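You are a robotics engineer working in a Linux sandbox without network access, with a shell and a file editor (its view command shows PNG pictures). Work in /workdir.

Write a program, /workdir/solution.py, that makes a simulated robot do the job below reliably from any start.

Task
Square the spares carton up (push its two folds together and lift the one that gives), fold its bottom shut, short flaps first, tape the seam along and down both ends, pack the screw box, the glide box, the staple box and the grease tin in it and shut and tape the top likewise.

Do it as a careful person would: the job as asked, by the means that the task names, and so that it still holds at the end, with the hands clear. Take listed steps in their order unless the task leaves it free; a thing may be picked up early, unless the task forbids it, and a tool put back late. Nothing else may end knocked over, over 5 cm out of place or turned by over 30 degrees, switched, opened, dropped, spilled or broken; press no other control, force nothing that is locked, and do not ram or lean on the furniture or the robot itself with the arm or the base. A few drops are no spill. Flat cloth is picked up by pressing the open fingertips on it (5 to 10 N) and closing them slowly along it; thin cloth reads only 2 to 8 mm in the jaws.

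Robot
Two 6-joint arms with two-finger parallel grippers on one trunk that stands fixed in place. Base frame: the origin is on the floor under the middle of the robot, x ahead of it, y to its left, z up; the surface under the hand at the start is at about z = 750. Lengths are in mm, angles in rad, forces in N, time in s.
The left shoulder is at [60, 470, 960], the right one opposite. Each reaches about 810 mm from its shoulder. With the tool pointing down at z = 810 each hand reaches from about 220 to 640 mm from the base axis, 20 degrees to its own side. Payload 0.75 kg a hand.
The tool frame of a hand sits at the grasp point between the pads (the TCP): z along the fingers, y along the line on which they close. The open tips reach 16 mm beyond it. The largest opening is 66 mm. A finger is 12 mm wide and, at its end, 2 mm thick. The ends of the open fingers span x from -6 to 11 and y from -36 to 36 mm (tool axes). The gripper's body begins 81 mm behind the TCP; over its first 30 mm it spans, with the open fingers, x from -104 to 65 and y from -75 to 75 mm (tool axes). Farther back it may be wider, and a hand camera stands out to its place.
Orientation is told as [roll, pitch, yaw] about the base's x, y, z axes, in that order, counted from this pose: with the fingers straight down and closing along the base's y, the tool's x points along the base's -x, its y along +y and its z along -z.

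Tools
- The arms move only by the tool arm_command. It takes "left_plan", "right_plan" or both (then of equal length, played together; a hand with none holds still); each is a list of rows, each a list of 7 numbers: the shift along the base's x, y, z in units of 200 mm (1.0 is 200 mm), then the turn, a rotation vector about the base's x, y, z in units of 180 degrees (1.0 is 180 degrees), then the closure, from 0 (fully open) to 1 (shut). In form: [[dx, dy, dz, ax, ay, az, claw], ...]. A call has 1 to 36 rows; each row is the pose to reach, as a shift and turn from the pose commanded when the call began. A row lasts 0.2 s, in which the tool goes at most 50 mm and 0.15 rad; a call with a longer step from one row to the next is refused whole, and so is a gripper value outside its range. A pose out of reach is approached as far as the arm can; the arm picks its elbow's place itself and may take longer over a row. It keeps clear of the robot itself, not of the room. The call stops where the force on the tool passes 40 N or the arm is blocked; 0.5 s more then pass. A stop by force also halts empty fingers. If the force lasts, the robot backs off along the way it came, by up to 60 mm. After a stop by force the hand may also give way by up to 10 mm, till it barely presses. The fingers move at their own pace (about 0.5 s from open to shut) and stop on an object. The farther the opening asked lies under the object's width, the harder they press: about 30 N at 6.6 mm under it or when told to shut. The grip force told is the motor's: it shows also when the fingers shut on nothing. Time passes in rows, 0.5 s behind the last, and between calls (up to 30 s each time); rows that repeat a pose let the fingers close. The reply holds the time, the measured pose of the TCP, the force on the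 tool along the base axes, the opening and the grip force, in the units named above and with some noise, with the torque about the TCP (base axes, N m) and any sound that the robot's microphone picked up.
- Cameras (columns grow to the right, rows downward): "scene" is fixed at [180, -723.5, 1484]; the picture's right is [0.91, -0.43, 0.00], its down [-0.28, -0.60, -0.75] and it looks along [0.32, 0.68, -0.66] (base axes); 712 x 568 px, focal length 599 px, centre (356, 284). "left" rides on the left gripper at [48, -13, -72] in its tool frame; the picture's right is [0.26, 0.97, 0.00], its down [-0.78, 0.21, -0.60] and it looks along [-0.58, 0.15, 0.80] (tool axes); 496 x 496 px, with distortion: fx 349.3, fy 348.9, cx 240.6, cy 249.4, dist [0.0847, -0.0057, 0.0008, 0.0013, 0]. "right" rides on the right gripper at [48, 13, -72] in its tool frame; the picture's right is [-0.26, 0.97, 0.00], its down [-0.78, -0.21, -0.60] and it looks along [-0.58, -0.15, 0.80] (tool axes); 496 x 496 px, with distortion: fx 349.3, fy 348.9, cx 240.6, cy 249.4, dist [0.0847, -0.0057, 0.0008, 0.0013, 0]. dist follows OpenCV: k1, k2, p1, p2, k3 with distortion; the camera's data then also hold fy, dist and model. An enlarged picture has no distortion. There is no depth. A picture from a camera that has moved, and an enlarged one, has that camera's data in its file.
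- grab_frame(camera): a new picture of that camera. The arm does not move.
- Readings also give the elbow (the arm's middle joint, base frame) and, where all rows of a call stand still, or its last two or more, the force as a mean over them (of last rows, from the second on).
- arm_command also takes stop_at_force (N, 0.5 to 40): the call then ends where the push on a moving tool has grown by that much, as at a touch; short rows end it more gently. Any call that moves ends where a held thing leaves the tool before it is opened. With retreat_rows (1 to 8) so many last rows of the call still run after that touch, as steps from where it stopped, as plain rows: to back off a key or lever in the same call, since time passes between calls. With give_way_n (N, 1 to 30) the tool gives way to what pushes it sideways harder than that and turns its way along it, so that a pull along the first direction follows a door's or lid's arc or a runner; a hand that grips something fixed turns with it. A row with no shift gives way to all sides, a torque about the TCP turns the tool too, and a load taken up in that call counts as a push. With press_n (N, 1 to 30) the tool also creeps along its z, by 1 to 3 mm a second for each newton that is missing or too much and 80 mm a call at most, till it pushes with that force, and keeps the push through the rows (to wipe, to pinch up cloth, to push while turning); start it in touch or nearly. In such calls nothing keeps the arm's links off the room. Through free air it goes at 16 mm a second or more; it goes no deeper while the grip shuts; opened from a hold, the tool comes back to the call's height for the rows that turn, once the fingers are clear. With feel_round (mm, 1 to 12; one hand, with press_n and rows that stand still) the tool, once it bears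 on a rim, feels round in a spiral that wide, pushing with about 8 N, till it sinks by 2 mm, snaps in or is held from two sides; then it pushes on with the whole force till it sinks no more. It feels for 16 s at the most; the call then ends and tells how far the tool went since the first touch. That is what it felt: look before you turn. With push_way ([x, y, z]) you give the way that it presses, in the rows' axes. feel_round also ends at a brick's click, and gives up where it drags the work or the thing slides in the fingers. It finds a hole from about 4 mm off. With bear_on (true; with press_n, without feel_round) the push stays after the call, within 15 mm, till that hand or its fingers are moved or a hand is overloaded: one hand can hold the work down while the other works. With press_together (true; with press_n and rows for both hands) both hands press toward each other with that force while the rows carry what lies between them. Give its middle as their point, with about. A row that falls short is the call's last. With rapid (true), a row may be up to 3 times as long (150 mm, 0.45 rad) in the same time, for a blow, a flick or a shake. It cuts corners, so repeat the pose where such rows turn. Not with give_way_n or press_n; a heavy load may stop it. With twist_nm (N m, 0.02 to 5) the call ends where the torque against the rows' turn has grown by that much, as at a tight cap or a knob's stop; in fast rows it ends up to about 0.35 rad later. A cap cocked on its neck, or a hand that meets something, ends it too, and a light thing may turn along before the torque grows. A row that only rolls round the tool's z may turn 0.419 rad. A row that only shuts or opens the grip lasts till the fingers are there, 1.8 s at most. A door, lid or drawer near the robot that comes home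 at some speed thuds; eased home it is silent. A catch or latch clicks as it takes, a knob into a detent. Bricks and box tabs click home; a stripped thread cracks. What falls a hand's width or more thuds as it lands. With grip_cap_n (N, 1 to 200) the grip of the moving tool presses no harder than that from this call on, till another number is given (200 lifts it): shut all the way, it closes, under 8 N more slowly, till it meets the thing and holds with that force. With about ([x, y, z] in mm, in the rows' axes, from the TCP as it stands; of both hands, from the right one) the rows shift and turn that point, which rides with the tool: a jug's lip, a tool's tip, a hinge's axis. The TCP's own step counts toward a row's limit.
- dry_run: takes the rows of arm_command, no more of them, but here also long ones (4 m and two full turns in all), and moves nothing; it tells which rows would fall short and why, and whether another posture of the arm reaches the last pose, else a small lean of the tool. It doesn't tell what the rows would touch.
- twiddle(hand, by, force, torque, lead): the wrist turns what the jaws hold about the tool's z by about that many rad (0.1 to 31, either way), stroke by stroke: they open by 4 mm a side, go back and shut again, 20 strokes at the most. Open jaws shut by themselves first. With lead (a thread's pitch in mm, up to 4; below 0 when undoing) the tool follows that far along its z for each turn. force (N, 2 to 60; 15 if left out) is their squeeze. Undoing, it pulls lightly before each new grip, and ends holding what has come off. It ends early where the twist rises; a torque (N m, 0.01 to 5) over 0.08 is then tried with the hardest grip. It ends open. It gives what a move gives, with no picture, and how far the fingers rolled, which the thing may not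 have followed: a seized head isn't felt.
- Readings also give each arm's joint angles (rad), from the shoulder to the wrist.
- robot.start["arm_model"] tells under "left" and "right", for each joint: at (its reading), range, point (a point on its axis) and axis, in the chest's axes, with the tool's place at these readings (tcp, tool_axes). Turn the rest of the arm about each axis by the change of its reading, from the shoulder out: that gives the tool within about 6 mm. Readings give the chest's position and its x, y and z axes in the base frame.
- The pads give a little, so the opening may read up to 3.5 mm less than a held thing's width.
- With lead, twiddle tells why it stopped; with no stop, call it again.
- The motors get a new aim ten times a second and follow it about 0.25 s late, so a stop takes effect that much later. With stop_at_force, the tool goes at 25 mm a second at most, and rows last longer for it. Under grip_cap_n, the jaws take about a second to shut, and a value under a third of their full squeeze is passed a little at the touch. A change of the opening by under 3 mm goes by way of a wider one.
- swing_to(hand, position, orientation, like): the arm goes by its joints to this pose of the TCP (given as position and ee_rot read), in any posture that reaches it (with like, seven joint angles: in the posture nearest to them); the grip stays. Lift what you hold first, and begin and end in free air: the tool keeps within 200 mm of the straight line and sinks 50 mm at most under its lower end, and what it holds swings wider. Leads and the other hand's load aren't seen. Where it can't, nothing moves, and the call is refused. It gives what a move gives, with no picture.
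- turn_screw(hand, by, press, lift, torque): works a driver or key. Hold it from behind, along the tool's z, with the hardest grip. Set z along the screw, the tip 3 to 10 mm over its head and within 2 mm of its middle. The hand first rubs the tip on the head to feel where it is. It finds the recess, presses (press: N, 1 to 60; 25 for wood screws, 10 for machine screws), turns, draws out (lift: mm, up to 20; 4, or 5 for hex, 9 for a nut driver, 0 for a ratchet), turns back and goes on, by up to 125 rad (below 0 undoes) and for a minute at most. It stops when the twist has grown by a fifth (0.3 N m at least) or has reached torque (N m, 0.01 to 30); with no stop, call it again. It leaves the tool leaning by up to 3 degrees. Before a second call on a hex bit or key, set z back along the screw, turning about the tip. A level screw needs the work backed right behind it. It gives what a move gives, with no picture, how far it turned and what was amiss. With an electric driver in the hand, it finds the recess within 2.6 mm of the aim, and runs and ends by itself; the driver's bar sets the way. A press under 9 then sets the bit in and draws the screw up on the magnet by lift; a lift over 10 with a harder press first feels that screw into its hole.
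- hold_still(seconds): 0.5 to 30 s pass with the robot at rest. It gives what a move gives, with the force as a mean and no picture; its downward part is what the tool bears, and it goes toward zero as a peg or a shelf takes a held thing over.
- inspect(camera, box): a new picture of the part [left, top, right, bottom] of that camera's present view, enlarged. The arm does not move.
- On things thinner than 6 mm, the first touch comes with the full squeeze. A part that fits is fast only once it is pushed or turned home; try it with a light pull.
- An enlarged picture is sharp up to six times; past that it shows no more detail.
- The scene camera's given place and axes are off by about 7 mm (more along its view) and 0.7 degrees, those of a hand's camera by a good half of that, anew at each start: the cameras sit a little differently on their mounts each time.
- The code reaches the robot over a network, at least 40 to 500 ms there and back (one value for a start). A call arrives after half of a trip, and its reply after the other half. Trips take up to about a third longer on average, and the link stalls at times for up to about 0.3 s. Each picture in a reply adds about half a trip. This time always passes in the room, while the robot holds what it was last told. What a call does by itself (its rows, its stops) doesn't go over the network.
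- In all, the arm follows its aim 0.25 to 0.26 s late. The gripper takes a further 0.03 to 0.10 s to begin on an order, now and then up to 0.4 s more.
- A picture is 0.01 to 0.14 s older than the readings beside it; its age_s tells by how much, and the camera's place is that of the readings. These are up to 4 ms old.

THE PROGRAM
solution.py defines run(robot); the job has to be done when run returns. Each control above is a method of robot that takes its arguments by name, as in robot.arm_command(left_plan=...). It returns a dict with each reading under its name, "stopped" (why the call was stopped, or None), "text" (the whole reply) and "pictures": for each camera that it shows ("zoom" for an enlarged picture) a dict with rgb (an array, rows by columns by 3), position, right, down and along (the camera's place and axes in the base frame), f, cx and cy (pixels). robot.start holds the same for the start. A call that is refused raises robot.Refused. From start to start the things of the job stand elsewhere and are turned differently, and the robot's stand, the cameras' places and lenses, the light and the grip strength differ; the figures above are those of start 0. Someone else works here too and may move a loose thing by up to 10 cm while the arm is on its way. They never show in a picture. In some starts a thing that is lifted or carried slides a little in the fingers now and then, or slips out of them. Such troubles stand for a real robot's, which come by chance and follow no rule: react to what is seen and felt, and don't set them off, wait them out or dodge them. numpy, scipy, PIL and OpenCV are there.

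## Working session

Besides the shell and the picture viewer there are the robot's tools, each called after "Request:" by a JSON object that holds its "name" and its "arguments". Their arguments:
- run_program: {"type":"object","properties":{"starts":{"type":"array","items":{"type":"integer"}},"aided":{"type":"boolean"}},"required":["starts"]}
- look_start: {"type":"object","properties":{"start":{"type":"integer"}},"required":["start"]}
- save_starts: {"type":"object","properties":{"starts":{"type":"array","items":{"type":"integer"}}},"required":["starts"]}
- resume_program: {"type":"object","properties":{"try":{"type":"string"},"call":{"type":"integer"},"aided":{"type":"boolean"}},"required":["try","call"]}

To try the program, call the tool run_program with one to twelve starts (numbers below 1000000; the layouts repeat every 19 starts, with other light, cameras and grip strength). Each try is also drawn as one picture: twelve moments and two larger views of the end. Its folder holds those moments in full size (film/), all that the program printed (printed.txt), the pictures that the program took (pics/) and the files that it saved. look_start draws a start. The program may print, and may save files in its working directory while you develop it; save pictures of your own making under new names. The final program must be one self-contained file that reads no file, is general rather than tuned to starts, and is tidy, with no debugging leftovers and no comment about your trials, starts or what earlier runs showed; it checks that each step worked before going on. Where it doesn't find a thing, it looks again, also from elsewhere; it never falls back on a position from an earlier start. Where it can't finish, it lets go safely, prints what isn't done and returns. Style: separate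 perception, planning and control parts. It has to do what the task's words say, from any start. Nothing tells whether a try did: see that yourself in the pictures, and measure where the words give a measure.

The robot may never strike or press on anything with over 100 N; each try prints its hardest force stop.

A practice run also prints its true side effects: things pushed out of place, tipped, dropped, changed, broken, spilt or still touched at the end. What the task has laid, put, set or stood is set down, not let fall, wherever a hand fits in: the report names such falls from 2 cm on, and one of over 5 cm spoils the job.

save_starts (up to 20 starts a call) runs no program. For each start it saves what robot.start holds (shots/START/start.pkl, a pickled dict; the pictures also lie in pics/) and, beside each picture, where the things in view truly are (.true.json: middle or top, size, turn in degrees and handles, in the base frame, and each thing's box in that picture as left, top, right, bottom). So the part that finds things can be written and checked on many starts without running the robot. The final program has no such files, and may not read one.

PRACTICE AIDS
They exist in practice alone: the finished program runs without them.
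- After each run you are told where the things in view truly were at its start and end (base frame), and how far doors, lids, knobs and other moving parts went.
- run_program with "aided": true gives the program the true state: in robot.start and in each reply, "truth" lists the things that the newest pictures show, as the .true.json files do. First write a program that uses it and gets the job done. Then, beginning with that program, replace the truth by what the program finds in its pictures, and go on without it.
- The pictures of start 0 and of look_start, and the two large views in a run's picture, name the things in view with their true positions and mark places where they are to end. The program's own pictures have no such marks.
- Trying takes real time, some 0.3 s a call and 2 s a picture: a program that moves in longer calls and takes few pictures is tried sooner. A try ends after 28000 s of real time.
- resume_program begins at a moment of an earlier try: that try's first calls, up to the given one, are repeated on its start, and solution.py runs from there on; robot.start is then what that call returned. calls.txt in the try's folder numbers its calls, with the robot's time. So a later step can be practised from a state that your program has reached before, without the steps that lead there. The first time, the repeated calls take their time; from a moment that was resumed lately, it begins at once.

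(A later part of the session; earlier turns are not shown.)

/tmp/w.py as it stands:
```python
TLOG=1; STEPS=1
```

```bash
cd /workdir && cat src/j_job.py dev/spy.py dev/dbg.py b.sh l.sh; sed -n 168,217p src/b_camera.py
```

```text
# ======================================================================================
# The job
# ======================================================================================

class Job:
    """Each step is tried until a fresh look shows it done."""

    TRIES = 6

    def __init__(self, robot):
        self.arms = Arms(robot)
        self.eyes, self.troubles = Eyes(self.arms), (Trouble, robot.Refused)
        self.carton = self.bench = self.gun = self.gun_home = self.held = None
        self.hoped, self.items, self.packed, self.hold, self.taped = [], {}, [], GUN_HOLD, False

    def steps(self):
        """For each step: its name, what it takes, and what shows that it is done."""
        placed = (self.place, lambda: self.bench.is_work_place(self.carton.pose))
        fold, tape, splay = (self.in_place(work) for work in (self.fold, self.tape, self.splay))
        return [('find the things', self.take_stock, lambda: self.gun and len(self.items) == len(ITEMS)),
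                ('square the carton up', self.square_up, lambda: 74 < self.carton.corner < 104),
                ('stand it bottom up', self.roll, lambda: not self.carton.lying),
                ('place it for folding', *placed),
                ('fold the bottom shut', fold, lambda: self.carton.flaps[2:].min() > 33),
                ('tape the bottom', tape, lambda: self.taped),
                ('lay it on its side', self.roll, lambda: self.carton.lying),
                ('stand it upright', self.roll, lambda: not self.carton.lying),
                ('place it for packing', *placed),
                ('open its flaps wide', splay, lambda: self.carton.flaps[2:].max() < -11),
                *((f'pack the {name}', self.in_place(lambda _, name=name: self.pack(name)), lambda name=name: name in self.packed) for name in STACKS),
                ('fold the top shut', fold, lambda: self.carton.flaps[2:].min() > 33),
                ('tape the top', tape, lambda: self.taped)]

    def in_place(self, work):
        """This work, unless the carton has first to be brought back to where the hands can do it."""
        return lambda count: (work if self.bench.is_work_place(self.carton.pose, 2.4) else self.place)(count)

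    def run(self):
        steps = self.steps()
        while steps and self.attempt(*steps[0]):
            steps.pop(0)
        self.let_go()
        print('Not done: ' + ', '.join(step[0] for step in steps) if steps else 'The carton is packed, shut and taped.')

    def attempt(self, name, work, is_done):
        fresh = True
        for count in range(self.TRIES):
            try:
                if not fresh:
                    self.see_carton()
                if is_done():
                    return True
                work(count)
                self.see_carton()
                fresh = True
            except self.troubles as trouble:
                print(f'Trouble on try {count + 1} to {name}: {trouble}')
                self.let_go()
                fresh = self.carton is None
        return fresh and is_done()

    @property
    def height(self):
        """Where the free air begins."""
        return max([STAND_TOP + 60] + [carton.top + 25 for carton in [self.carton, *self.hoped] if carton])

    def obstacles(self, but=None):
        return [*self.bench.behind, self.gun, *(item for name, item in self.items.items() if name != but and name not in self.packed)]

    def let_go(self):
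        """Sets down what is held, and draws the hands back."""
        arms = self.arms
        for _ in range(3):
            try:
                empty = [side for side in SIDES if not len(arms.load[side]) or arms.opening(side) < 12]
                arms.load.update(dict.fromkeys(empty, NOTHING))
                arms.move(*(within_reach(side, arms.pose(side) + 30 * Z, 590) for side in SIDES), claw=dict.fromkeys(empty, 0), step=15, grip_cap_n=200)
                for side in set(SIDES) - set(empty):
                    if self.held:
                        self.leave_on_stand(side, *self.held)
                    else:
                        put_gun(arms, self.height, self.gun_home, self.hold)
                return arms.park(self.height)
            except self.troubles as trouble:
                print(f'Trouble in letting go: {trouble}')

    def see_carton(self):
        self.carton = self.eyes.find([*self.hoped, self.carton], self.height, 430, 52, left=0, right=30)
        self.hoped = []
        self.taped = self.carton.flaps.min() > 80 and min(tape_cover(self.carton, self.eyes.pictures) - vec(0.75, 0.5, 0.5)) > 0

    def see_item(self, guess, side):
        self.items[guess.name] = self.eyes.find([guess], self.height, 270, 68, **{side: 0})
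        return self.items[guess.name]

    def take_stock(self, count):
        """Calibrates the arms, and finds the carton, the items and the gun."""
        arms, eyes = self.arms, self.eyes
        for side in SIDES:
            arms.swing(side, SURVEY[0])
        pictures = eyes.survey(self.height - 20, 0.06 * count * (-1) ** count)
        flat = discover(Carton(0, 0, -90, True, False, 2), pictures)
        if not flat or arms.calibration.doubt > 4:
            raise Trouble('the flat carton was not found')
        for _ in range(2):
            arms.calibration.anchor(flat, pictures)
            flat = refine(flat.opened(2), pictures)
        self.carton, self.bench = flat, Bench(flat.opened(90).pose)
        for side, shapes in (('left', [Item(name, 0, 0, TABLE + 3.5) for name in ITEMS]), ('right', [Gun(0, 0, TABLE, 0)])):
            for off in (330, 420, 250):
                pictures += eyes.views(self.height, flat.pose @ vec(END[side] * off - 60, 0, 20), 400, 62, **{side: 0})
                found = {shape.name: discover(shape, pictures) for shape in shapes}
                if all(found.values()):
                    break
            self.gun = found.pop(Gun.name, self.gun)
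            self.items.update({name: item for name, item in found.items() if item})

    def square_up(self, count):
        folds, corner = Folds(self.carton, self.obstacles()), self.carton.corner
        self.hoped = [self.carton.opened(angle) for angle in (85, 65, 45, 20)]
        if corner < 12:
            lift_fold(self.arms, STAND_TOP + 40, folds, (0, -1.2, 1.2)[count % 3])
        else:
            meet_corners(self.arms, self.height, folds, corner)
        overbend(self.arms, folds, 30 if corner < 12 else min(corner, 74))

    def roll(self, _):
        rolled = self.carton.rolled()
        way = Carrying(self.carton, self.bench.resting_places(rolled.pose.p[2], rolled.lying), self.obstacles(), self.bench.rolling)
        height, self.hoped = self.height, [rolled.moved(way.goal), self.carton.moved(way.goal)]
        carry(self.arms, height, way)

    def place(self, _):
        goals = self.bench.work_places(self.carton.pose.p[2])
        if self.carton.lower_shut and self.carton.flaps.max() < 15:
            self.hoped = [self.carton.moved(goals[0])]
            drag(self.arms, self.height, self.carton.pose, goals[0])
        else:
            way = Carrying(self.carton, goals, self.obstacles())
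            self.hoped = [self.carton.moved(way.goal)]
            carry(self.arms, self.height, way)

    def splay(self, count):
        self.hoped = [self.carton.with_flaps(0, 0, -19, -19)]
        splay_long_flaps(self.arms, self.height, self.carton, 40 + 4 * count)

    def fold(self, _):
        """The long flaps follow only once the short ones are seen to be in."""
        packed, long = bool(self.packed), self.carton.flaps[2:]
        shorts_first = long.max() < 15
        if shorts_first:
            height, self.hoped = self.height, [self.carton.with_flaps(90, 90, *long)]
            fold_short_flaps(self.arms, height, self.carton.pose, packed)
            self.carton = self.eyes.find(self.hoped, height, 430, 52, **({'right': 30} if packed else {'left': 0, 'right': 30}))
            if min(short_flap_angle(self.carton, side, self.eyes.pictures) for side in SIDES[packed:]) < 74:
                raise Trouble('a short flap has not stayed in')
        self.hoped = [self.carton.with_flaps(70 if packed else 88, 88, 47, 47)]
        fold_long_flaps(self.arms, self.height, self.carton, packed and shorts_first)

    def tape(self, count):
        arms, eyes = self.arms, self.eyes
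        self.gun = eyes.find([self.gun], self.height, 360, 66, right=0)
        if count == 0 or not self.gun_home:
            self.gun_home = gun_to_take(self.gun.frame, arms.calibration)
        arms.travel(self.height, right=gun_to_take(self.gun.frame, arms.calibration) @ gun_grip(8) + 55 * Z, hold=1)
        self.held, self.hold = None, GUN_HOLD
        take_gun(arms, gun_to_take(eyes.confirm(self.gun, 'right').frame, arms.calibration))
        strip = Strip(self.carton.pose, self.hold)
        arms.travel(self.height, right=strip.hand(*strip.ABOVE), hold=1)
        strip.hold = self.hold = eyes.hold_on_gun(self.height)
        self.carton = eyes.find([self.carton], self.height, 400, 52, left=0)
        if self.carton.pose.gap(strip.box)[0] > 8:
            raise Trouble('the carton has been moved')
        arms.travel(self.height, right=strip.hand(*strip.NEAR[0]))
        self.hoped = [self.carton.with_flaps(90, 90, 90, 90)]
        hold_down(arms, self.height, finger(strip.box, 'left', (25, 0, strip.TOP), 44), 0, 16)
        lay_strip(arms, strip)
        arms.move(arms.pose('left') + 100 * Z, arms.pose('right') + 130 * Z)
        arms.move(arms.command('left') + vec(-30, 130, 70), strip.hand(*strip.ABOVE), claw={'left': 0})
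        put_gun(arms, self.height, self.gun_home, self.hold)

    def take(self, side, item, hold):
        self.arms.travel(self.height, **{side: item.pose @ hold + 45 * Z}, hold=1)
        item = self.eyes.confirm(item, side)
        self.held = item.name, hold
        take_item(self.arms, side, item, hold)

    def leave_on_stand(self, side, name, hold):
        hand = on_stand(name, side).pose @ hold
        self.arms.travel(self.height, **{side: hand + 50 * Z})
        self.items[name] = on_stand(name, 'right')
        set_down(self.arms, side, hand, hand + 30 * Z)
        release(self.arms, side, hand + 60 * Z, hand + vec(100, -250 * END[side], 160))

    def pack(self, name):
        """The left hand brings the item to the stand between the arms, and the right one from there into the carton."""
        arms, box = self.arms, self.carton.pose
        if self.items[name].state[2] < STAND_TOP - 30:
            item, hold = pick(self.see_item(self.items[name], 'left'), self.obstacles(but=name))
            self.take('left', item, hold)
            self.leave_on_stand('left', name, hold)
        item, goal = self.see_item(self.items[name], 'right'), in_carton(name, box)
        item.state[3] = -90 + wrap(item.state[3] + 90, 180) * (not item.round)
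        hold = item_grip(item, STACKS[name][2])
        self.take('right', item, hold)
        hand, room = goal.pose @ hold, 14 * box.R[:, 0]
        above = lifted(hand + room, self.height, arms.load['right'])
        arms.travel(self.height, right=above)
        if set_down(arms, 'right', hand, above.toward(hand + room, 0.4), hand + room + 35 * Z) > 14:
            raise Trouble(f'the {name} has caught on something')
        release(arms, 'right', hand + 30 * Z, above)
        self.items[name] = goal
        self.items[name] = self.eyes.confirm(goal, 'right')
        self.packed.append(name)


def run(robot):
    Job(robot).run()
import traceback, time as _time
def _st(s):
    return '%s [%s] m=%.2f d=%.1f' % (s.name, r0(s.state), s.match, s.doubt) + (' %s%s' % ('L' if s.lying else 'S', 'c' if s.lower_shut else 'o') if isinstance(s, Carton) else '')
def _true(s):
    T = {t['name'].replace('spares carton ', ''): t for t in Ear.last.get('truth', [])} if hasattr(Ear, 'last') else {}
    T = {**TRUTH, **T}
    try:
        if isinstance(s, Carton):
            l, r = (vec(*T[n]['centre']) for n in ('left wall', 'right wall'))
            return ' | true %s yaw %.0f' % (r0((l + r) / 2), bearing(r - l)) + ' ' + ' '.join('%s%.0f' % (''.join(w[0] for w in n.split()), t['now']) for n, t in T.items() if 'now' in t and abs(t['now']) > 2.5 and ('flap' in n or n == 'left wall'))
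        if isinstance(s, Item):
            t = T[s.name]; return ' | true %s yaw %.0f' % (r0(t['centre']), t['yaw'] + 90 * (t['size'][1] > t['size'][0]))
        if isinstance(s, Gun):
            g = T['red tape gun']; return ' | true %s yaw %.1f' % (r0((level(*g['centre'], g['yaw']) @ Pose((141.5, -50.5, 0)) @ Gun.ROLL)), g['yaw'])
    except KeyError: pass
    return ''
def _wrap(owner, name, after=None, before=None):
    get, put = ((lambda: owner[name]), (lambda f: owner.__setitem__(name, f))) if isinstance(owner, dict) else ((lambda: getattr(owner, name)), (lambda f: setattr(owner, name, f)))
    f = get()
    def g(*a, **k):
        if before: before(*a, **k)
        out = f(*a, **k)
        if after: after(out, *a, **k)
        return out
    put(g)
G = globals()
def _now(): return 't=%.0f c=%d' % (Ear.A.last['t'], Ear.calls)
SNAP = True
def _snap(tag):
    if SNAP: last = Ear.last; scene(tag); Ear.last = last
_wrap(G, 'recognise', lambda out, g, p: log('    see', _st(out) + _true(out) if out else 'NOTHING ' + _st(g[0]), _now()))
_wrap(G, 'discover', lambda out, g, p: log('    disc', _st(out) + _true(out) if out else 'NOTHING ' + g.name))
_wrap(Eyes, 'confirm', lambda out, *a: log('    conf', _st(out) + _true(out), _now()))
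_wrap(Eyes, 'hold_on_gun', lambda out, *a: log('    hold', r1(out.p), r1(np.degrees(rotvec((out @ GUN_HOLD.inv()).R))), _now()))
_wrap(Eyes, 'survey', lambda out, e, *a: log('    survey doubt %.1f' % e.arms.calibration.doubt, _now()))
_wrap(G, 'tape_cover', lambda out, *a: log('    cover', np.round(out, 2).tolist()))
_wrap(Strip, 'steer', lambda out, s, point, hand: log('      strip', r0(point), 'lead', r0(s.lead), 'F', r0(force(Ear.A, 'right') @ s.box.R)))
for _n in ('lift_fold', 'overbend', 'carry', 'drag', 'splay_long_flaps', 'fold_short_flaps', 'fold_long_flaps', 'take_gun', 'lay_strip', 'put_gun', 'set_down'):
    _wrap(G, _n, lambda out, *a, _n=_n, **k: (log('   ', _n, 'done', '' if out is None else r1(out), r1(list(a[2].floor.values())) if _n == 'lift_fold' else '', _now()), _snap(_n)))
def _attempt(self, name, work, is_done, _f=Job.attempt):
    def work2(count):
        log('==', name, count, _now())
        try: work(count)
        except self.troubles as e:
            log('   TROUBLE', repr(e)[:150], _now(), '@', ' < '.join('%s:%d' % (f.name, f.lineno) for f in traceback.extract_tb(e.__traceback__)[::-1] if f.name not in ('g', 'work2', '_take_reply', 'call'))[:150]); note(self.arms, '    '); _snap('trouble'); raise
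    return _f(self, name, work2, is_done)
Job.attempt = _attempt
def run(robot):
    job = Job(Ear(robot)); Ear.A = job.arms; Ear.job = job
    try:
        main(job) if 'main' in G else job.run()
    except Exception:
        log(traceback.format_exc()[-1500:])
    log('END', _now())
_wrap(G, 'short_flap_angle', lambda out, c, side, p: log('    short', side, out))
WATCH = {}
import sys as _sys
def _watch(out, arms, *a, **k):
    f = _sys._getframe(); names = []
    while f: names.append(f.f_code.co_name); f = f.f_back
    hit = next((n for n in names if n in WATCH), None)
    if hit and 'travel' not in names:
        K = Ear.job.carton.pose; s = '      %s' % _now()
        for h in SIDES:
            s += ' | %s e=%s F=%s o=%.0f' % (r0(K.inv() @ (arms.pose(h) @ vec(3, 0, 16))), r0((arms.pose(h).p - arms.command(h).p) @ K.R), r0(force(arms, h) @ K.R), arms.opening(h))
        if WATCH[hit]: _snap('w_' + hit); s += _true(Ear.job.carton)[:120]
        log(s)
_wrap(Arms, 'move', _watch)
def _pack(o):
    if isinstance(o, (Shape, Pose, Bench, SimpleNamespace, Calibration)): return ('@', type(o).__name__, _pack(vars(o)))
    if isinstance(o, dict): return {k: _pack(v) for k, v in o.items()}
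    if isinstance(o, (list, tuple)): return type(o)(_pack(v) for v in o)
    return o
def _unpack(o):
    if isinstance(o, tuple) and len(o) == 3 and isinstance(o[0], str) and o[0] == '@':
        x = G[o[1]].__new__(G[o[1]]); vars(x).update(_unpack(o[2])); return x
    if isinstance(o, dict): return {k: _unpack(v) for k, v in o.items()}
    if isinstance(o, (list, tuple)): return type(o)(_unpack(v) for v in o)
    return o
def _save(job, name, *a):
    st = {'step': name, 'job': _pack({k: v for k, v in vars(job).items() if k not in ('arms', 'eyes', 'troubles')}),
          'arms': _pack({k: v for k, v in vars(job.arms).items() if k != 'robot' and k != 'last'}), 'last': {k: v for k, v in job.arms.last.items() if k not in ('pictures', 'truth')}, 'truth': dict(TRUTH)}
    pickle.dump(st, open('state_%d.pkl' % Ear.calls, 'wb'))
_wrap(Job, 'attempt', before=_save)
def resume(job, blob, call):
    import base64, zlib
    st = pickle.loads(zlib.decompress(base64.b85decode(blob))); Ear.calls = call
    vars(job).update(_unpack(st['job'])); vars(job.arms).update(_unpack(st['arms'])); job.arms.last = st['last']; TRUTH.update(st['truth'])
    steps = job.steps(); steps = steps[[s[0] for s in steps].index(st['step']):]
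    steps = steps[:G.get('STEPS', 99)]; job.steps = lambda: list(steps)
    job.run()
Job.TRIES = 3
def true_gun(G0):
    from scipy.optimize import least_squares
    g = TRUTH['red tape gun']
    def make(x): return Pose(G0.p + x[:3], spin(x[3:] / 100) @ G0.R)
    def res(x):
        T = make(x); yaw = math.radians(g['yaw'])
        return np.r_[T @ vec(-141.5, 50.5, 0) - g['centre'], T @ vec(-234.5, 33, 0) - g['handles'][0], math.degrees(math.acos(T.R[2, 2])) - g['tilt'],
                     57 * (T.R[1, 0] * math.cos(yaw) - T.R[0, 0] * math.sin(yaw)), x[3:] * .03]
    return make(least_squares(res, np.zeros(6)).x)
def _tlog(out, S, point, hand):
    if not G.get('TLOG'): return
    _snap('tape'); l, r = (vec(*TRUTH[n]['centre']) for n in ('left wall', 'right wall')); K = level(*(l + r) / 2, bearing(r - l))
    B = hand @ S.hold.inv(); T = K.inv() @ true_gun(B); top = vec(0, 0, 51.5); z = T.R[:, 2]; want = S.bearing(*point) @ S.hold.inv()
    log('          want', r0(S.box.inv() @ want.p - top), 'read', r0(S.box.inv() @ B.p - top), 'TRUE', r0(T.p - top), 'lean %.0f yaw %.1f tilt %.1f' % (math.degrees(math.atan2(-T.R[0, 0], -T.R[2, 0])), math.degrees(math.asin(z[0])), math.degrees(math.asin(z[2]))),
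        'slip', r0(np.degrees(rotvec(B.R.T @ K.R @ T.R))), 'box', r0(S.box.inv() @ K.p), '%.1f' % (K.yaw - S.box.yaw), 'L', r0(force(Ear.A, 'left') @ K.R))
_wrap(Strip, 'steer', _tlog)
import pickle
LOG = open('log.txt', 'w')
def log(*a):
    print(*a, file=LOG, flush=True)
def r1(v):
    return np.round(np.asarray(v, float), 1).tolist()
def r0(v):
    return ','.join('%d' % round(x) for x in v)
def force(A, s): return np.array(A.last.get(s + '_mean force', A.last[s + '_ft_force']))
def note(A, tag, sides=SIDES):
    s = '%s t=%.0f' % (tag, A.last['t'])
    for h in sides:
        m, c = A.pose(h), A.command(h)
        s += ' | %s p=%s e=%s a=%.1f F=%s o=%.1f' % (h[0], r0(m.p), r0(m.p - c.p), np.degrees(m.gap(c)[1]), r0(force(A, h)), A.opening(h))
    log(s)
TRUTH = {}
class Ear:
    A = None; calls = 0
    def __init__(self, robot):
        self.r = robot; self.start = dict(robot.start); self.Refused = robot.Refused; Ear.E = self
        Ear.take(robot.start)
        if 'START' in globals(): self.start = pickle.loads(__import__('zlib').decompress(__import__('base64').b85decode(START)))
        pickle.dump(self.start, open('start.pkl', 'wb'))
    @staticmethod
    def take(r): TRUTH.update({t['name'].replace('spares carton ', ''): t for t in r.get('truth', [])})
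    def __getattr__(self, name):
        f = getattr(self.r, name)
        def call(**k):
            out = Ear.last = f(**k); Ear.take(out); Ear.calls += 1
            rec = {a: b for a, b in out.items() if a != 'text'}
            if 'pictures' in rec: rec['pictures'] = {n: {**p, 'rgb': cv2.imencode('.png', p['rgb'])[1]} for n, p in rec['pictures'].items()}
            with open('rec.pkl', 'ab') as fh:
                pickle.dump((name, k, rec, {s: (c.p, c.R) for s, c in Ear.A.sent.items()}, Ear.A.calibration.errors), fh)
            for l in out['text'].split('\n'):
                if l.startswith('heard'): log('      ~', '%.1f' % out['t'], l)
            if out.get('stopped'): log('      ! stopped', '%.1f' % out['t'], str(out['stopped'])[:120])
            for key in out:
                if 'out of reach' in key: log('      ! ', key, str(out[key])[:100])
            return out
        return call
def scene(tag=''):
    scene.n = getattr(scene, 'n', 0) + 1
    cv2.imwrite('v%02d_%s.jpg' % (scene.n, tag), Ear.E.grab_frame(camera='scene')['pictures']['scene']['rgb'][:, :, ::-1], [1, 92])
#!/bin/bash
cd /workdir; cat src/*.py dev/dbg.py "$@" > solution.py; python3 -m py_compile solution.py
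#!/bin/bash
# l.sh [lines] : logs of the last run, all starts
cd /workdir; n=$(ls runs | tail -1 | cut -d_ -f1); for d in runs/${n}_*; do echo "== $d $(tail -1 $d/calls.txt | cut -c1-30)"; grep -v '^CAL' $d/log.txt | tail -n ${1:-999} | cut -c1-${W:-170}; tail -n 4 $d/printed.txt | cut -c1-200; done; date
                 for i in range(len(pictures)) for j in range(i) if pictures[i].eye.gap(pictures[j].eye)[0] > 25]
        first, second = (np.concatenate([np.full(len(p[2]), p[k]) for p in pairs]) for k in (0, 1))
        u, v = (np.concatenate([p[k] for p in pairs]) for k in (2, 3))

        def misses(x):
            self.assume(x)
            eyes = [self.eye(p) for p in pictures]
            place, axes = np.array([e.p for e in eyes]), np.array([e.R for e in eyes])
            return 350 * self._skew(place[second] - place[first], np.einsum('nij,nj->ni', axes[first], u),
                                    np.einsum('nij,nj->ni', axes[second], v))

        x, unity = 0 * self.SPREAD, np.eye(len(self.SPREAD))
        for scale in np.r_[np.geomspace(12, 0.5, 10), [0.5] * 3]:
            miss = misses(x)
            slope = np.column_stack([(misses(x + 1e-4 * e) - miss) / 1e-4 for e in unity])
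            step, self.sureness = robust_step(slope, -miss, 1, 2 * scale, unity, x, 1)
            x = x + step
        self.assume(x)
        self._balance(pictures)
        for picture in pictures:
            self.place(picture)

    def anchor(self, shape, pictures):
        """Corrects the errors till this shape, of known size and height, fits all pictures alike."""
        parts, errors, n = shape.parts(), self.errors, len(self.errors)
        outlines = [Outline(parts, picture) for picture in pictures]
        gaps, plain = np.concatenate([outline.edges(parts, 6) for outline in outlines], axis=1)

        def places(x):
            self.assume(errors + x[:n])
            moved = shape.like(shape.state + x[n:] * shape.spread).parts()
            for picture in pictures:
                picture.eye = self.eye(picture)
            return np.concatenate([outline.across(moved) for outline in outlines])

        prior = np.eye(n + len(shape.spread))
        here = places(0 * prior[0])
        slope = np.column_stack([(places(1e-3 * e) - here) / 1e-3 for e in prior])
        prior[:n, :n] = self.sureness
        places(robust_step(slope, gaps, plain, 2.0, prior, 0 * prior[0])[0])
        for picture in pictures:
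            self.place(picture)

    @property
    def doubt(self):
        """How unsure the hands' places remain, in mm."""
        doubts = (np.sqrt(np.diag(np.linalg.inv(self.sureness))) * self.SPREAD).reshape(2, -1)
        return np.linalg.norm(doubts[:, :5] * [500, 500, 350, 200, 200], axis=1).max()
```

```bash
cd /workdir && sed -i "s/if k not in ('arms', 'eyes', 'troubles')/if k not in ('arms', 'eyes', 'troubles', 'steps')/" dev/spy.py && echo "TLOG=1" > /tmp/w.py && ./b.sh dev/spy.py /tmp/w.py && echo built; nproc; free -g
```

```text
built
2
               total        used        free      shared  buff/cache   available
Mem:               3           0           3           0           0           3
Swap:              0           0           0
```

Request:
{"name": "run_program", "arguments": {"starts": [0,2,13,15], "aided": true}}

```text
start 0: the program ran to its end; ended at 343 s after 163 calls; force stops 0; side effects: none; picture: runs/076_start0/film.png
truly, at the start (base frame, mm): spares carton middle [442.0, -150.0, 752.0], turned -101.0 degrees; screw box middle [449.0, 157.0, 771.0], turned 64.0 degrees; spares carton inside top [401.0, -142.0, 828.0], turned -101.0 degrees; glide box middle [397.0, 285.0, 781.0], turned 64.0 degrees; staple box middle [488.0, 240.0, 768.0], turned 64.0 degrees; grease tin middle [356.0, 203.0, 774.0], turned 64.0 degrees; spares carton left bottom flap middle [368.0, -100.0, 758.0], turned to 0.0 degrees (shut 90.0, open 0.0); spares carton front bottom flap middle [357.0, -133.0, 752.0], turned to 0.0 degrees (shut 90.0, open 0.0); spares carton left wall middle [449.0, -115.0, 758.0], turned to 2.0 degrees (shut 90.0, open 0.0); spares carton back bottom flap middle [329.0, -280.0, 761.0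], turned to 0.0 degrees (shut 90.0, open 0.0); spares carton left top flap middle [530.0, -131.0, 758.0], turned to 0.0 degrees (shut 90.0, open 0.0); spares carton back wall middle [413.0, -297.0, 761.0], turned to 178.0 degrees (shut 90.0, open 0.0); spares carton front top flap middle [527.0, -166.0, 752.0], turned to 0.0 degrees (shut 90.0, open 0.0); spares carton right bottom flap middle [326.0, -316.0, 754.0], turned to -0.0 degrees (shut 90.0, open 0.0); picking tray middle [423.0, 221.0, 757.0], turned 64.0 degrees; spares carton right wall middle [407.0, -332.0, 754.0], turned to 2.0 degrees (shut 90.0, open 0.0)
truly, at the end (base frame, mm): spares carton middle [342.0, -203.0, 874.0], turned -45.0 degrees; screw box middle [449.0, 157.0, 771.0], turned 64.0 degrees; spares carton inside top [396.0, -149.0, 916.0], turned -45.0 degrees; glide box middle [397.0, 285.0, 781.0], turned 64.0 degrees; staple box middle [488.0, 240.0, 768.0], turned 64.0 degrees; grease tin middle [356.0, 203.0, 774.0], turned 64.0 degrees; spares carton front bottom flap middle [361.0, -184.0, 949.0], turned to 45.8 degrees (shut 90.0, open 0.0); spares carton back bottom flap middle [441.0, -112.0, 955.0], turned to 30.6 degrees (shut 90.0, open 0.0); spares carton right bottom flap middle [452.0, -202.0, 915.0], turned to 95.0 degrees (shut 90.0, open 0.0); spares carton left bottom flap middle [345.0, -100.0, 914.0], turned to 95.6 degrees (shut 90.0, open 0.0); spares carton right wall middle [478.0, -230.0, 874.0], turned to 87.4 degrees (shut 90.0, open 0.0); spares carton back wall middle [454.0, -99.0, 874.0], turned to 92.6 degrees (shut 90.0, open 0.0); spares carton left wall middle [319.0, -72.0, 874.0], turned to 87.4 degrees (shut 90.0, open 0.0)
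truly, parts that move: spares carton left bottom flap turns from 90 (shut) to 0 (open) degrees: 0 at the start, 0 to 163.6 on the way, 95.6 at the end; spares carton front bottom flap turns from 90 (shut) to 0 (open) degrees: 0 at the start, -1.5 to 90.4 on the way, 45.8 at the end; spares carton left wall turns from 90 (shut) to 0 (open) degrees: 2 at the start, 2 to 135 on the way, 87.4 at the end; spares carton back bottom flap turns from 90 (shut) to 0 (open) degrees: 0 at the start, -1.9 to 65.3 on the way, 30.6 at the end; spares carton left top flap turns from 90 (shut) to 0 (open) degrees: 0 at the start, 0 to 8.8 on the way, 0.6 at the end; spares carton back wall turns from 90 (shut) to 0 (open) degrees: 178 at the start, 45 to 178 on the way, 92.6 at the end; spares carton front top flap turns from 90 (shut) to 0 (open) degrees: 0 at the start, -6.5 to 1 on the way, -2.5 at the end; spares carton right bottom flap turns from 90 (shut) to 0 (open) degrees: -0 at the start, -0 to 161.5 on the way, 95 at the end
Trouble on try 1 to fold the bottom shut: stopped in row 2 (left hand): the held thing left the tool; the commanded pose is now the measured one
Trouble in letting go: left hand out of reach, approached as far as the arm can
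Trouble on try 2 to fold the bottom shut: stopped in row 3 (right hand): the held thing left the tool; the commanded pose is now the measured one
Trouble in letting go: left hand out of reach, approached as far as the arm can
Not done: fold the bottom shut, tape the bottom, lay it on its side, stand it upright, place it for packing, open its flaps wide, pack the glide box, pack the screw box, pack the staple box, pack the grease tin, fold the top shut, tape the top

start 2: the program ran to its end; ended at 376 s after 164 calls; force stops 0; side effects: none; picture: runs/076_start2/film.png
truly, at the start (base frame, mm): spares carton middle [341.0, 27.0, 752.0], turned -91.0 degrees; screw box middle [327.0, 243.0, 771.0], turned -12.0 degrees; spares carton inside top [298.0, 28.0, 828.0], turned -91.0 degrees; glide box middle [438.0, 326.0, 781.0], turned -12.0 degrees; staple box middle [417.0, 226.0, 768.0], turned -12.0 degrees; grease tin middle [348.0, 345.0, 774.0], turned -12.0 degrees; spares carton left wall middle [341.0, 62.0, 758.0], turned to 2.0 degrees (shut 90.0, open 0.0); spares carton left top flap middle [424.0, 60.0, 758.0], turned to 0.0 degrees (shut 90.0, open 0.0); spares carton front top flap middle [427.0, 25.0, 752.0], turned to 0.0 degrees (shut 90.0, open 0.0); spares carton left bottom flap middle [259.0, 64.0, 758.0], turned to 0.0 degrees (shut 90.0, open 0.0); spares carton front bottom flap middle [254.0, 29.0, 752.0], turned to 0.0 degrees (shut 90.0, open 0.0); spares carton back wall middle [337.0, -123.0, 761.0], turned to 178.0 degrees (shut 90.0, open 0.0); spares carton back top flap middle [424.0, -125.0, 761.0], turned to 0.0 degrees (shut 90.0, open 0.0); spares carton back bottom flap middle [251.0, -121.0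, 761.0], turned to 0.0 degrees (shut 90.0, open 0.0); screw middle [586.0, 124.0, 821.0], turned -90.0 degrees; picking tray middle [382.0, 284.0, 757.0], turned -12.0 degrees
truly, at the end (base frame, mm): spares carton middle [301.0, -184.0, 874.0], turned -40.0 degrees; screw box middle [327.0, 243.0, 771.0], turned -12.0 degrees; spares carton inside top [350.0, -125.0, 916.0], turned -40.0 degrees; glide box middle [438.0, 326.0, 781.0], turned -12.0 degrees; staple box middle [417.0, 226.0, 768.0], turned -12.0 degrees; grease tin middle [348.0, 345.0, 774.0], turned -12.0 degrees; spares carton front bottom flap middle [310.0, -173.0, 957.0], turned to 21.8 degrees (shut 90.0, open 0.0); spares carton back bottom flap middle [393.0, -85.0, 955.0], turned to 30.0 degrees (shut 90.0, open 0.0); spares carton right bottom flap middle [410.0, -174.0, 914.0], turned to 95.7 degrees (shut 90.0, open 0.0); spares carton left bottom flap middle [296.0, -81.0, 914.0], turned to 95.8 degrees (shut 90.0, open 0.0); spares carton back wall middle [405.0, -71.0, 874.0], turned to 92.6 degrees (shut 90.0, open 0.0)
truly, parts that move: spares carton left wall turns from 90 (shut) to 0 (open) degrees: 2 at the start, 2 to 135 on the way, 87.4 at the end; spares carton left top flap turns from 90 (shut) to 0 (open) degrees: 0 at the start, 0 to 0.6 on the way, 0.6 at the end; spares carton front top flap turns from 90 (shut) to 0 (open) degrees: 0 at the start, -19.4 to 1.3 on the way, -5.3 at the end; spares carton left bottom flap turns from 90 (shut) to 0 (open) degrees: 0 at the start, 0 to 165.6 on the way, 95.8 at the end; spares carton front bottom flap turns from 90 (shut) to 0 (open) degrees: 0 at the start, 0 to 43.4 on the way, 21.8 at the end; spares carton back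 wall turns from 90 (shut) to 0 (open) degrees: 178 at the start, 45 to 178 on the way, 92.6 at the end; spares carton back top flap turns from 90 (shut) to 0 (open) degrees: 0 at the start, 0 to 19.7 on the way, 7.1 at the end; spares carton back bottom flap turns from 90 (shut) to 0 (open) degrees: 0 at the start, 0 to 38.2 on the way, 30 at the end
Trouble on try 1 to fold the bottom shut: stopped in row 2 (left hand): the held thing left the tool; the commanded pose is now the measured one
Trouble on try 2 to fold the bottom shut: stopped in row 3 (right hand): the held thing left the tool; the commanded pose is now the measured one
Not done: fold the bottom shut, tape the bottom, lay it on its side, stand it upright, place it for packing, open its flaps wide, pack the glide box, pack the screw box, pack the staple box, pack the grease tin, fold the top shut, tape the top

start 13: the program ran to its end; ended at 964 s after 455 calls; force stops 0; side effects: none; picture: runs/076_start13/film.png
truly, at the start (base frame, mm): spares carton middle [434.0, -67.0, 752.0], turned -83.0 degrees; screw box middle [504.0, 346.0, 771.0], turned 114.0 degrees; spares carton inside top [392.0, -72.0, 828.0], turned -83.0 degrees; glide box middle [372.0, 388.0, 781.0], turned 114.0 degrees; staple box middle [465.0, 429.0, 768.0], turned 114.0 degrees; grease tin middle [409.0, 304.0, 774.0], turned 114.0 degrees; spares carton left bottom flap middle [348.0, -43.0, 758.0], turned to 0.0 degrees (shut 90.0, open 0.0); spares carton front bottom flap middle [348.0, -78.0, 752.0], turned to 0.0 degrees (shut 90.0, open 0.0); spares carton left wall middle [429.0, -32.0, 758.0], turned to 2.0 degrees (shut 90.0, open 0.0); spares carton left top flap middle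 [511.0, -22.0, 758.0], turned to 0.0 degrees (shut 90.0, open 0.0); spares carton front top flap middle [520.0, -56.0, 752.0], turned to 0.0 degrees (shut 90.0, open 0.0); spares carton back bottom flap middle [367.0, -227.0, 761.0], turned to 0.0 degrees (shut 90.0, open 0.0); spares carton back wall middle [453.0, -216.0, 761.0], turned to 178.0 degrees (shut 90.0, open 0.0); spares carton back top flap middle [538.0, -205.0, 761.0], turned to 0.0 degrees (shut 90.0, open 0.0); picking tray middle [438.0, 367.0, 757.0], turned 114.0 degrees; screw middle [636.0, 74.0, 821.0], turned -90.0 degrees
truly, at the end (base frame, mm): spares carton middle [314.0, -205.0, 874.0], turned -47.0 degrees; screw box middle [504.0, 346.0, 771.0], turned 114.0 degrees; spares carton inside top [369.0, -152.0, 916.0], turned -47.0 degrees; glide box middle [372.0, 388.0, 781.0], turned 114.0 degrees; staple box middle [465.0, 429.0, 768.0], turned 114.0 degrees; grease tin middle [409.0, 304.0, 774.0], turned 114.0 degrees; spares carton front bottom flap middle [341.0, -179.0, 922.0], turned to 90.3 degrees (shut 90.0, open 0.0); spares carton back bottom flap middle [398.0, -126.0, 921.0], turned to 90.6 degrees (shut 90.0, open 0.0); spares carton left bottom flap middle [319.0, -99.0, 915.0], turned to 93.7 degrees (shut 90.0, open 0.0); spares carton back wall middle [425.0, -99.0, 873.0], turned to 90.1 degrees (shut 90.0, open 0.0)
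truly, parts that move: spares carton left bottom flap turns from 90 (shut) to 0 (open) degrees: 0 at the start, -0.6 to 164.3 on the way, 93.7 at the end; spares carton front bottom flap turns from 90 (shut) to 0 (open) degrees: 0 at the start, 0 to 91.5 on the way, 90.3 at the end; spares carton left wall turns from 90 (shut) to 0 (open) degrees: 2 at the start, 2 to 135 on the way, 89.9 at the end; spares carton left top flap turns from 90 (shut) to 0 (open) degrees: 0 at the start, -2 to 1.5 on the way, 1 at the end; spares carton front top flap turns from 90 (shut) to 0 (open) degrees: 0 at the start, -9.3 to 3.5 on the way, -0 at the end; spares carton back bottom flap turns from 90 (shut) to 0 (open) degrees: 0 at the start, -0.6 to 91.4 on the way, 90.6 at the end; spares carton back wall turns from 90 (shut) to 0 (open) degrees: 178 at the start, 45 to 178 on the way, 90.1 at the end; spares carton back top flap turns from 90 (shut) to 0 (open) degrees: 0 at the start, -0.1 to 18.8 on the way, 8.1 at the end
Trouble on try 1 to square the carton up: the fold has not given
Trouble on try 2 to square the carton up: stopped in row 8 (right hand): the arm was blocked (hand on something outside); the commanded pose is now the measured one
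Trouble on try 1 to fold the bottom shut: stopped in row 2 (right hand): the held thing left the tool; the commanded pose is now the measured one
Trouble in letting go: left hand out of reach, approached as far as the arm can
Not done: tape the bottom, lay it on its side, stand it upright, place it for packing, open its flaps wide, pack the glide box, pack the screw box, pack the staple box, pack the grease tin, fold the top shut, tape the top

start 15: the program ran to its end; ended at 252 s after 108 calls; force stops 2, the hardest at 40 N; side effects: none; picture: runs/076_start15/film.png
truly, at the start (base frame, mm): spares carton middle [362.0, -162.0, 752.0], turned -89.0 degrees; screw box middle [354.0, 271.0, 771.0], turned -167.0 degrees; spares carton inside top [320.0, -164.0, 828.0], turned -89.0 degrees; glide box middle [288.0, 149.0, 781.0], turned -167.0 degrees; staple box middle [265.0, 248.0, 768.0], turned -167.0 degrees; grease tin middle [378.0, 170.0, 774.0], turned -167.0 degrees; picking tray middle [321.0, 210.0, 757.0], turned -167.0 degrees; spares carton left wall middle [361.0, -127.0, 758.0], turned to 2.0 degrees (shut 90.0, open 0.0); spares carton back wall middle [366.0, -312.0, 761.0], turned to 178.0 degrees (shut 90.0, open 0.0); spares carton front top flap middle [448.0, -160.0, 752.0], turned to 0.0 degrees (shut 90.0, open 0.0); spares carton left top flap middle [443.0, -125.0, 758.0], turned to 0.0 degrees (shut 90.0, open 0.0); spares carton front bottom flap middle [276.0, -165.0, 752.0], turned to 0.0 degrees (shut 90.0, open 0.0); spares carton left bottom flap middle [278.0, -129.0, 758.0], turned to 0.0 degrees (shut 90.0, open 0.0); spares carton back top flap middle [452.0, -310.0, 761.0], turned to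 0.0 degrees (shut 90.0, open 0.0); spares carton back bottom flap middle [279.0, -315.0, 761.0], turned to 0.0 degrees (shut 90.0, open 0.0); spares carton right wall middle [367.0, -348.0, 754.0], turned to 2.0 degrees (shut 90.0, open 0.0)
truly, at the end (base frame, mm): spares carton middle [337.0, -210.0, 752.0], turned -86.0 degrees; spares carton inside top [295.0, -213.0, 828.0], turned -86.0 degrees; staple box middle [265.0, 248.0, 768.0], turned -167.0 degrees; carton leaflet middle [670.0, -260.0, 963.0], turned -90.0 degrees
truly, parts that move: spares carton left wall turns from 90 (shut) to 0 (open) degrees: 2 at the start, 2 to 7.8 on the way, 2 at the end; spares carton back wall turns from 90 (shut) to 0 (open) degrees: 178 at the start, 172.2 to 178 on the way, 178 at the end; spares carton front top flap turns from 90 (shut) to 0 (open) degrees: 0 at the start, 0 to 4.9 on the way, 0.9 at the end; spares carton left top flap turns from 90 (shut) to 0 (open) degrees: 0 at the start, -4.1 to 0 on the way, -0.9 at the end; spares carton front bottom flap turns from 90 (shut) to 0 (open) degrees: 0 at the start, 0 to 0.1 on the way, 0.1 at the end; spares carton left bottom flap turns from 90 (shut) to 0 (open) degrees: 0 at the start, 0 to 0.3 on the way, 0.3 at the end; spares carton back top flap turns from 90 (shut) to 0 (open) degrees: 0 at the start, 0 to 10.9 on the way, 0.5 at the end; spares carton back bottom flap turns from 90 (shut) to 0 (open) degrees: 0 at the start, 0 to 0.3 on the way, 0.3 at the end
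Trouble on try 1 to square the carton up: the fold has not given
Trouble on try 2 to square the carton up: stopped in row 3 (right hand): the force on the tool passed its limit at 40 N (the readings are from after the stop); the commanded pose is now the measured one
Trouble in letting go: stopped in row 5 (left hand): the force on the tool passed its limit at 40 N (the readings are from after the stop); the commanded pose is now the measured one
Trouble on try 3 to square the carton up: a finger has come down on something other than the table
Not done: square the carton up, stand it bottom up, place it for folding, fold the bottom shut, tape the bottom, lay it on its side, stand it upright, place it for packing, open its flaps wide, pack the glide box, pack the screw box, pack the staple box, pack the grease tin, fold the top shut, tape the top
```

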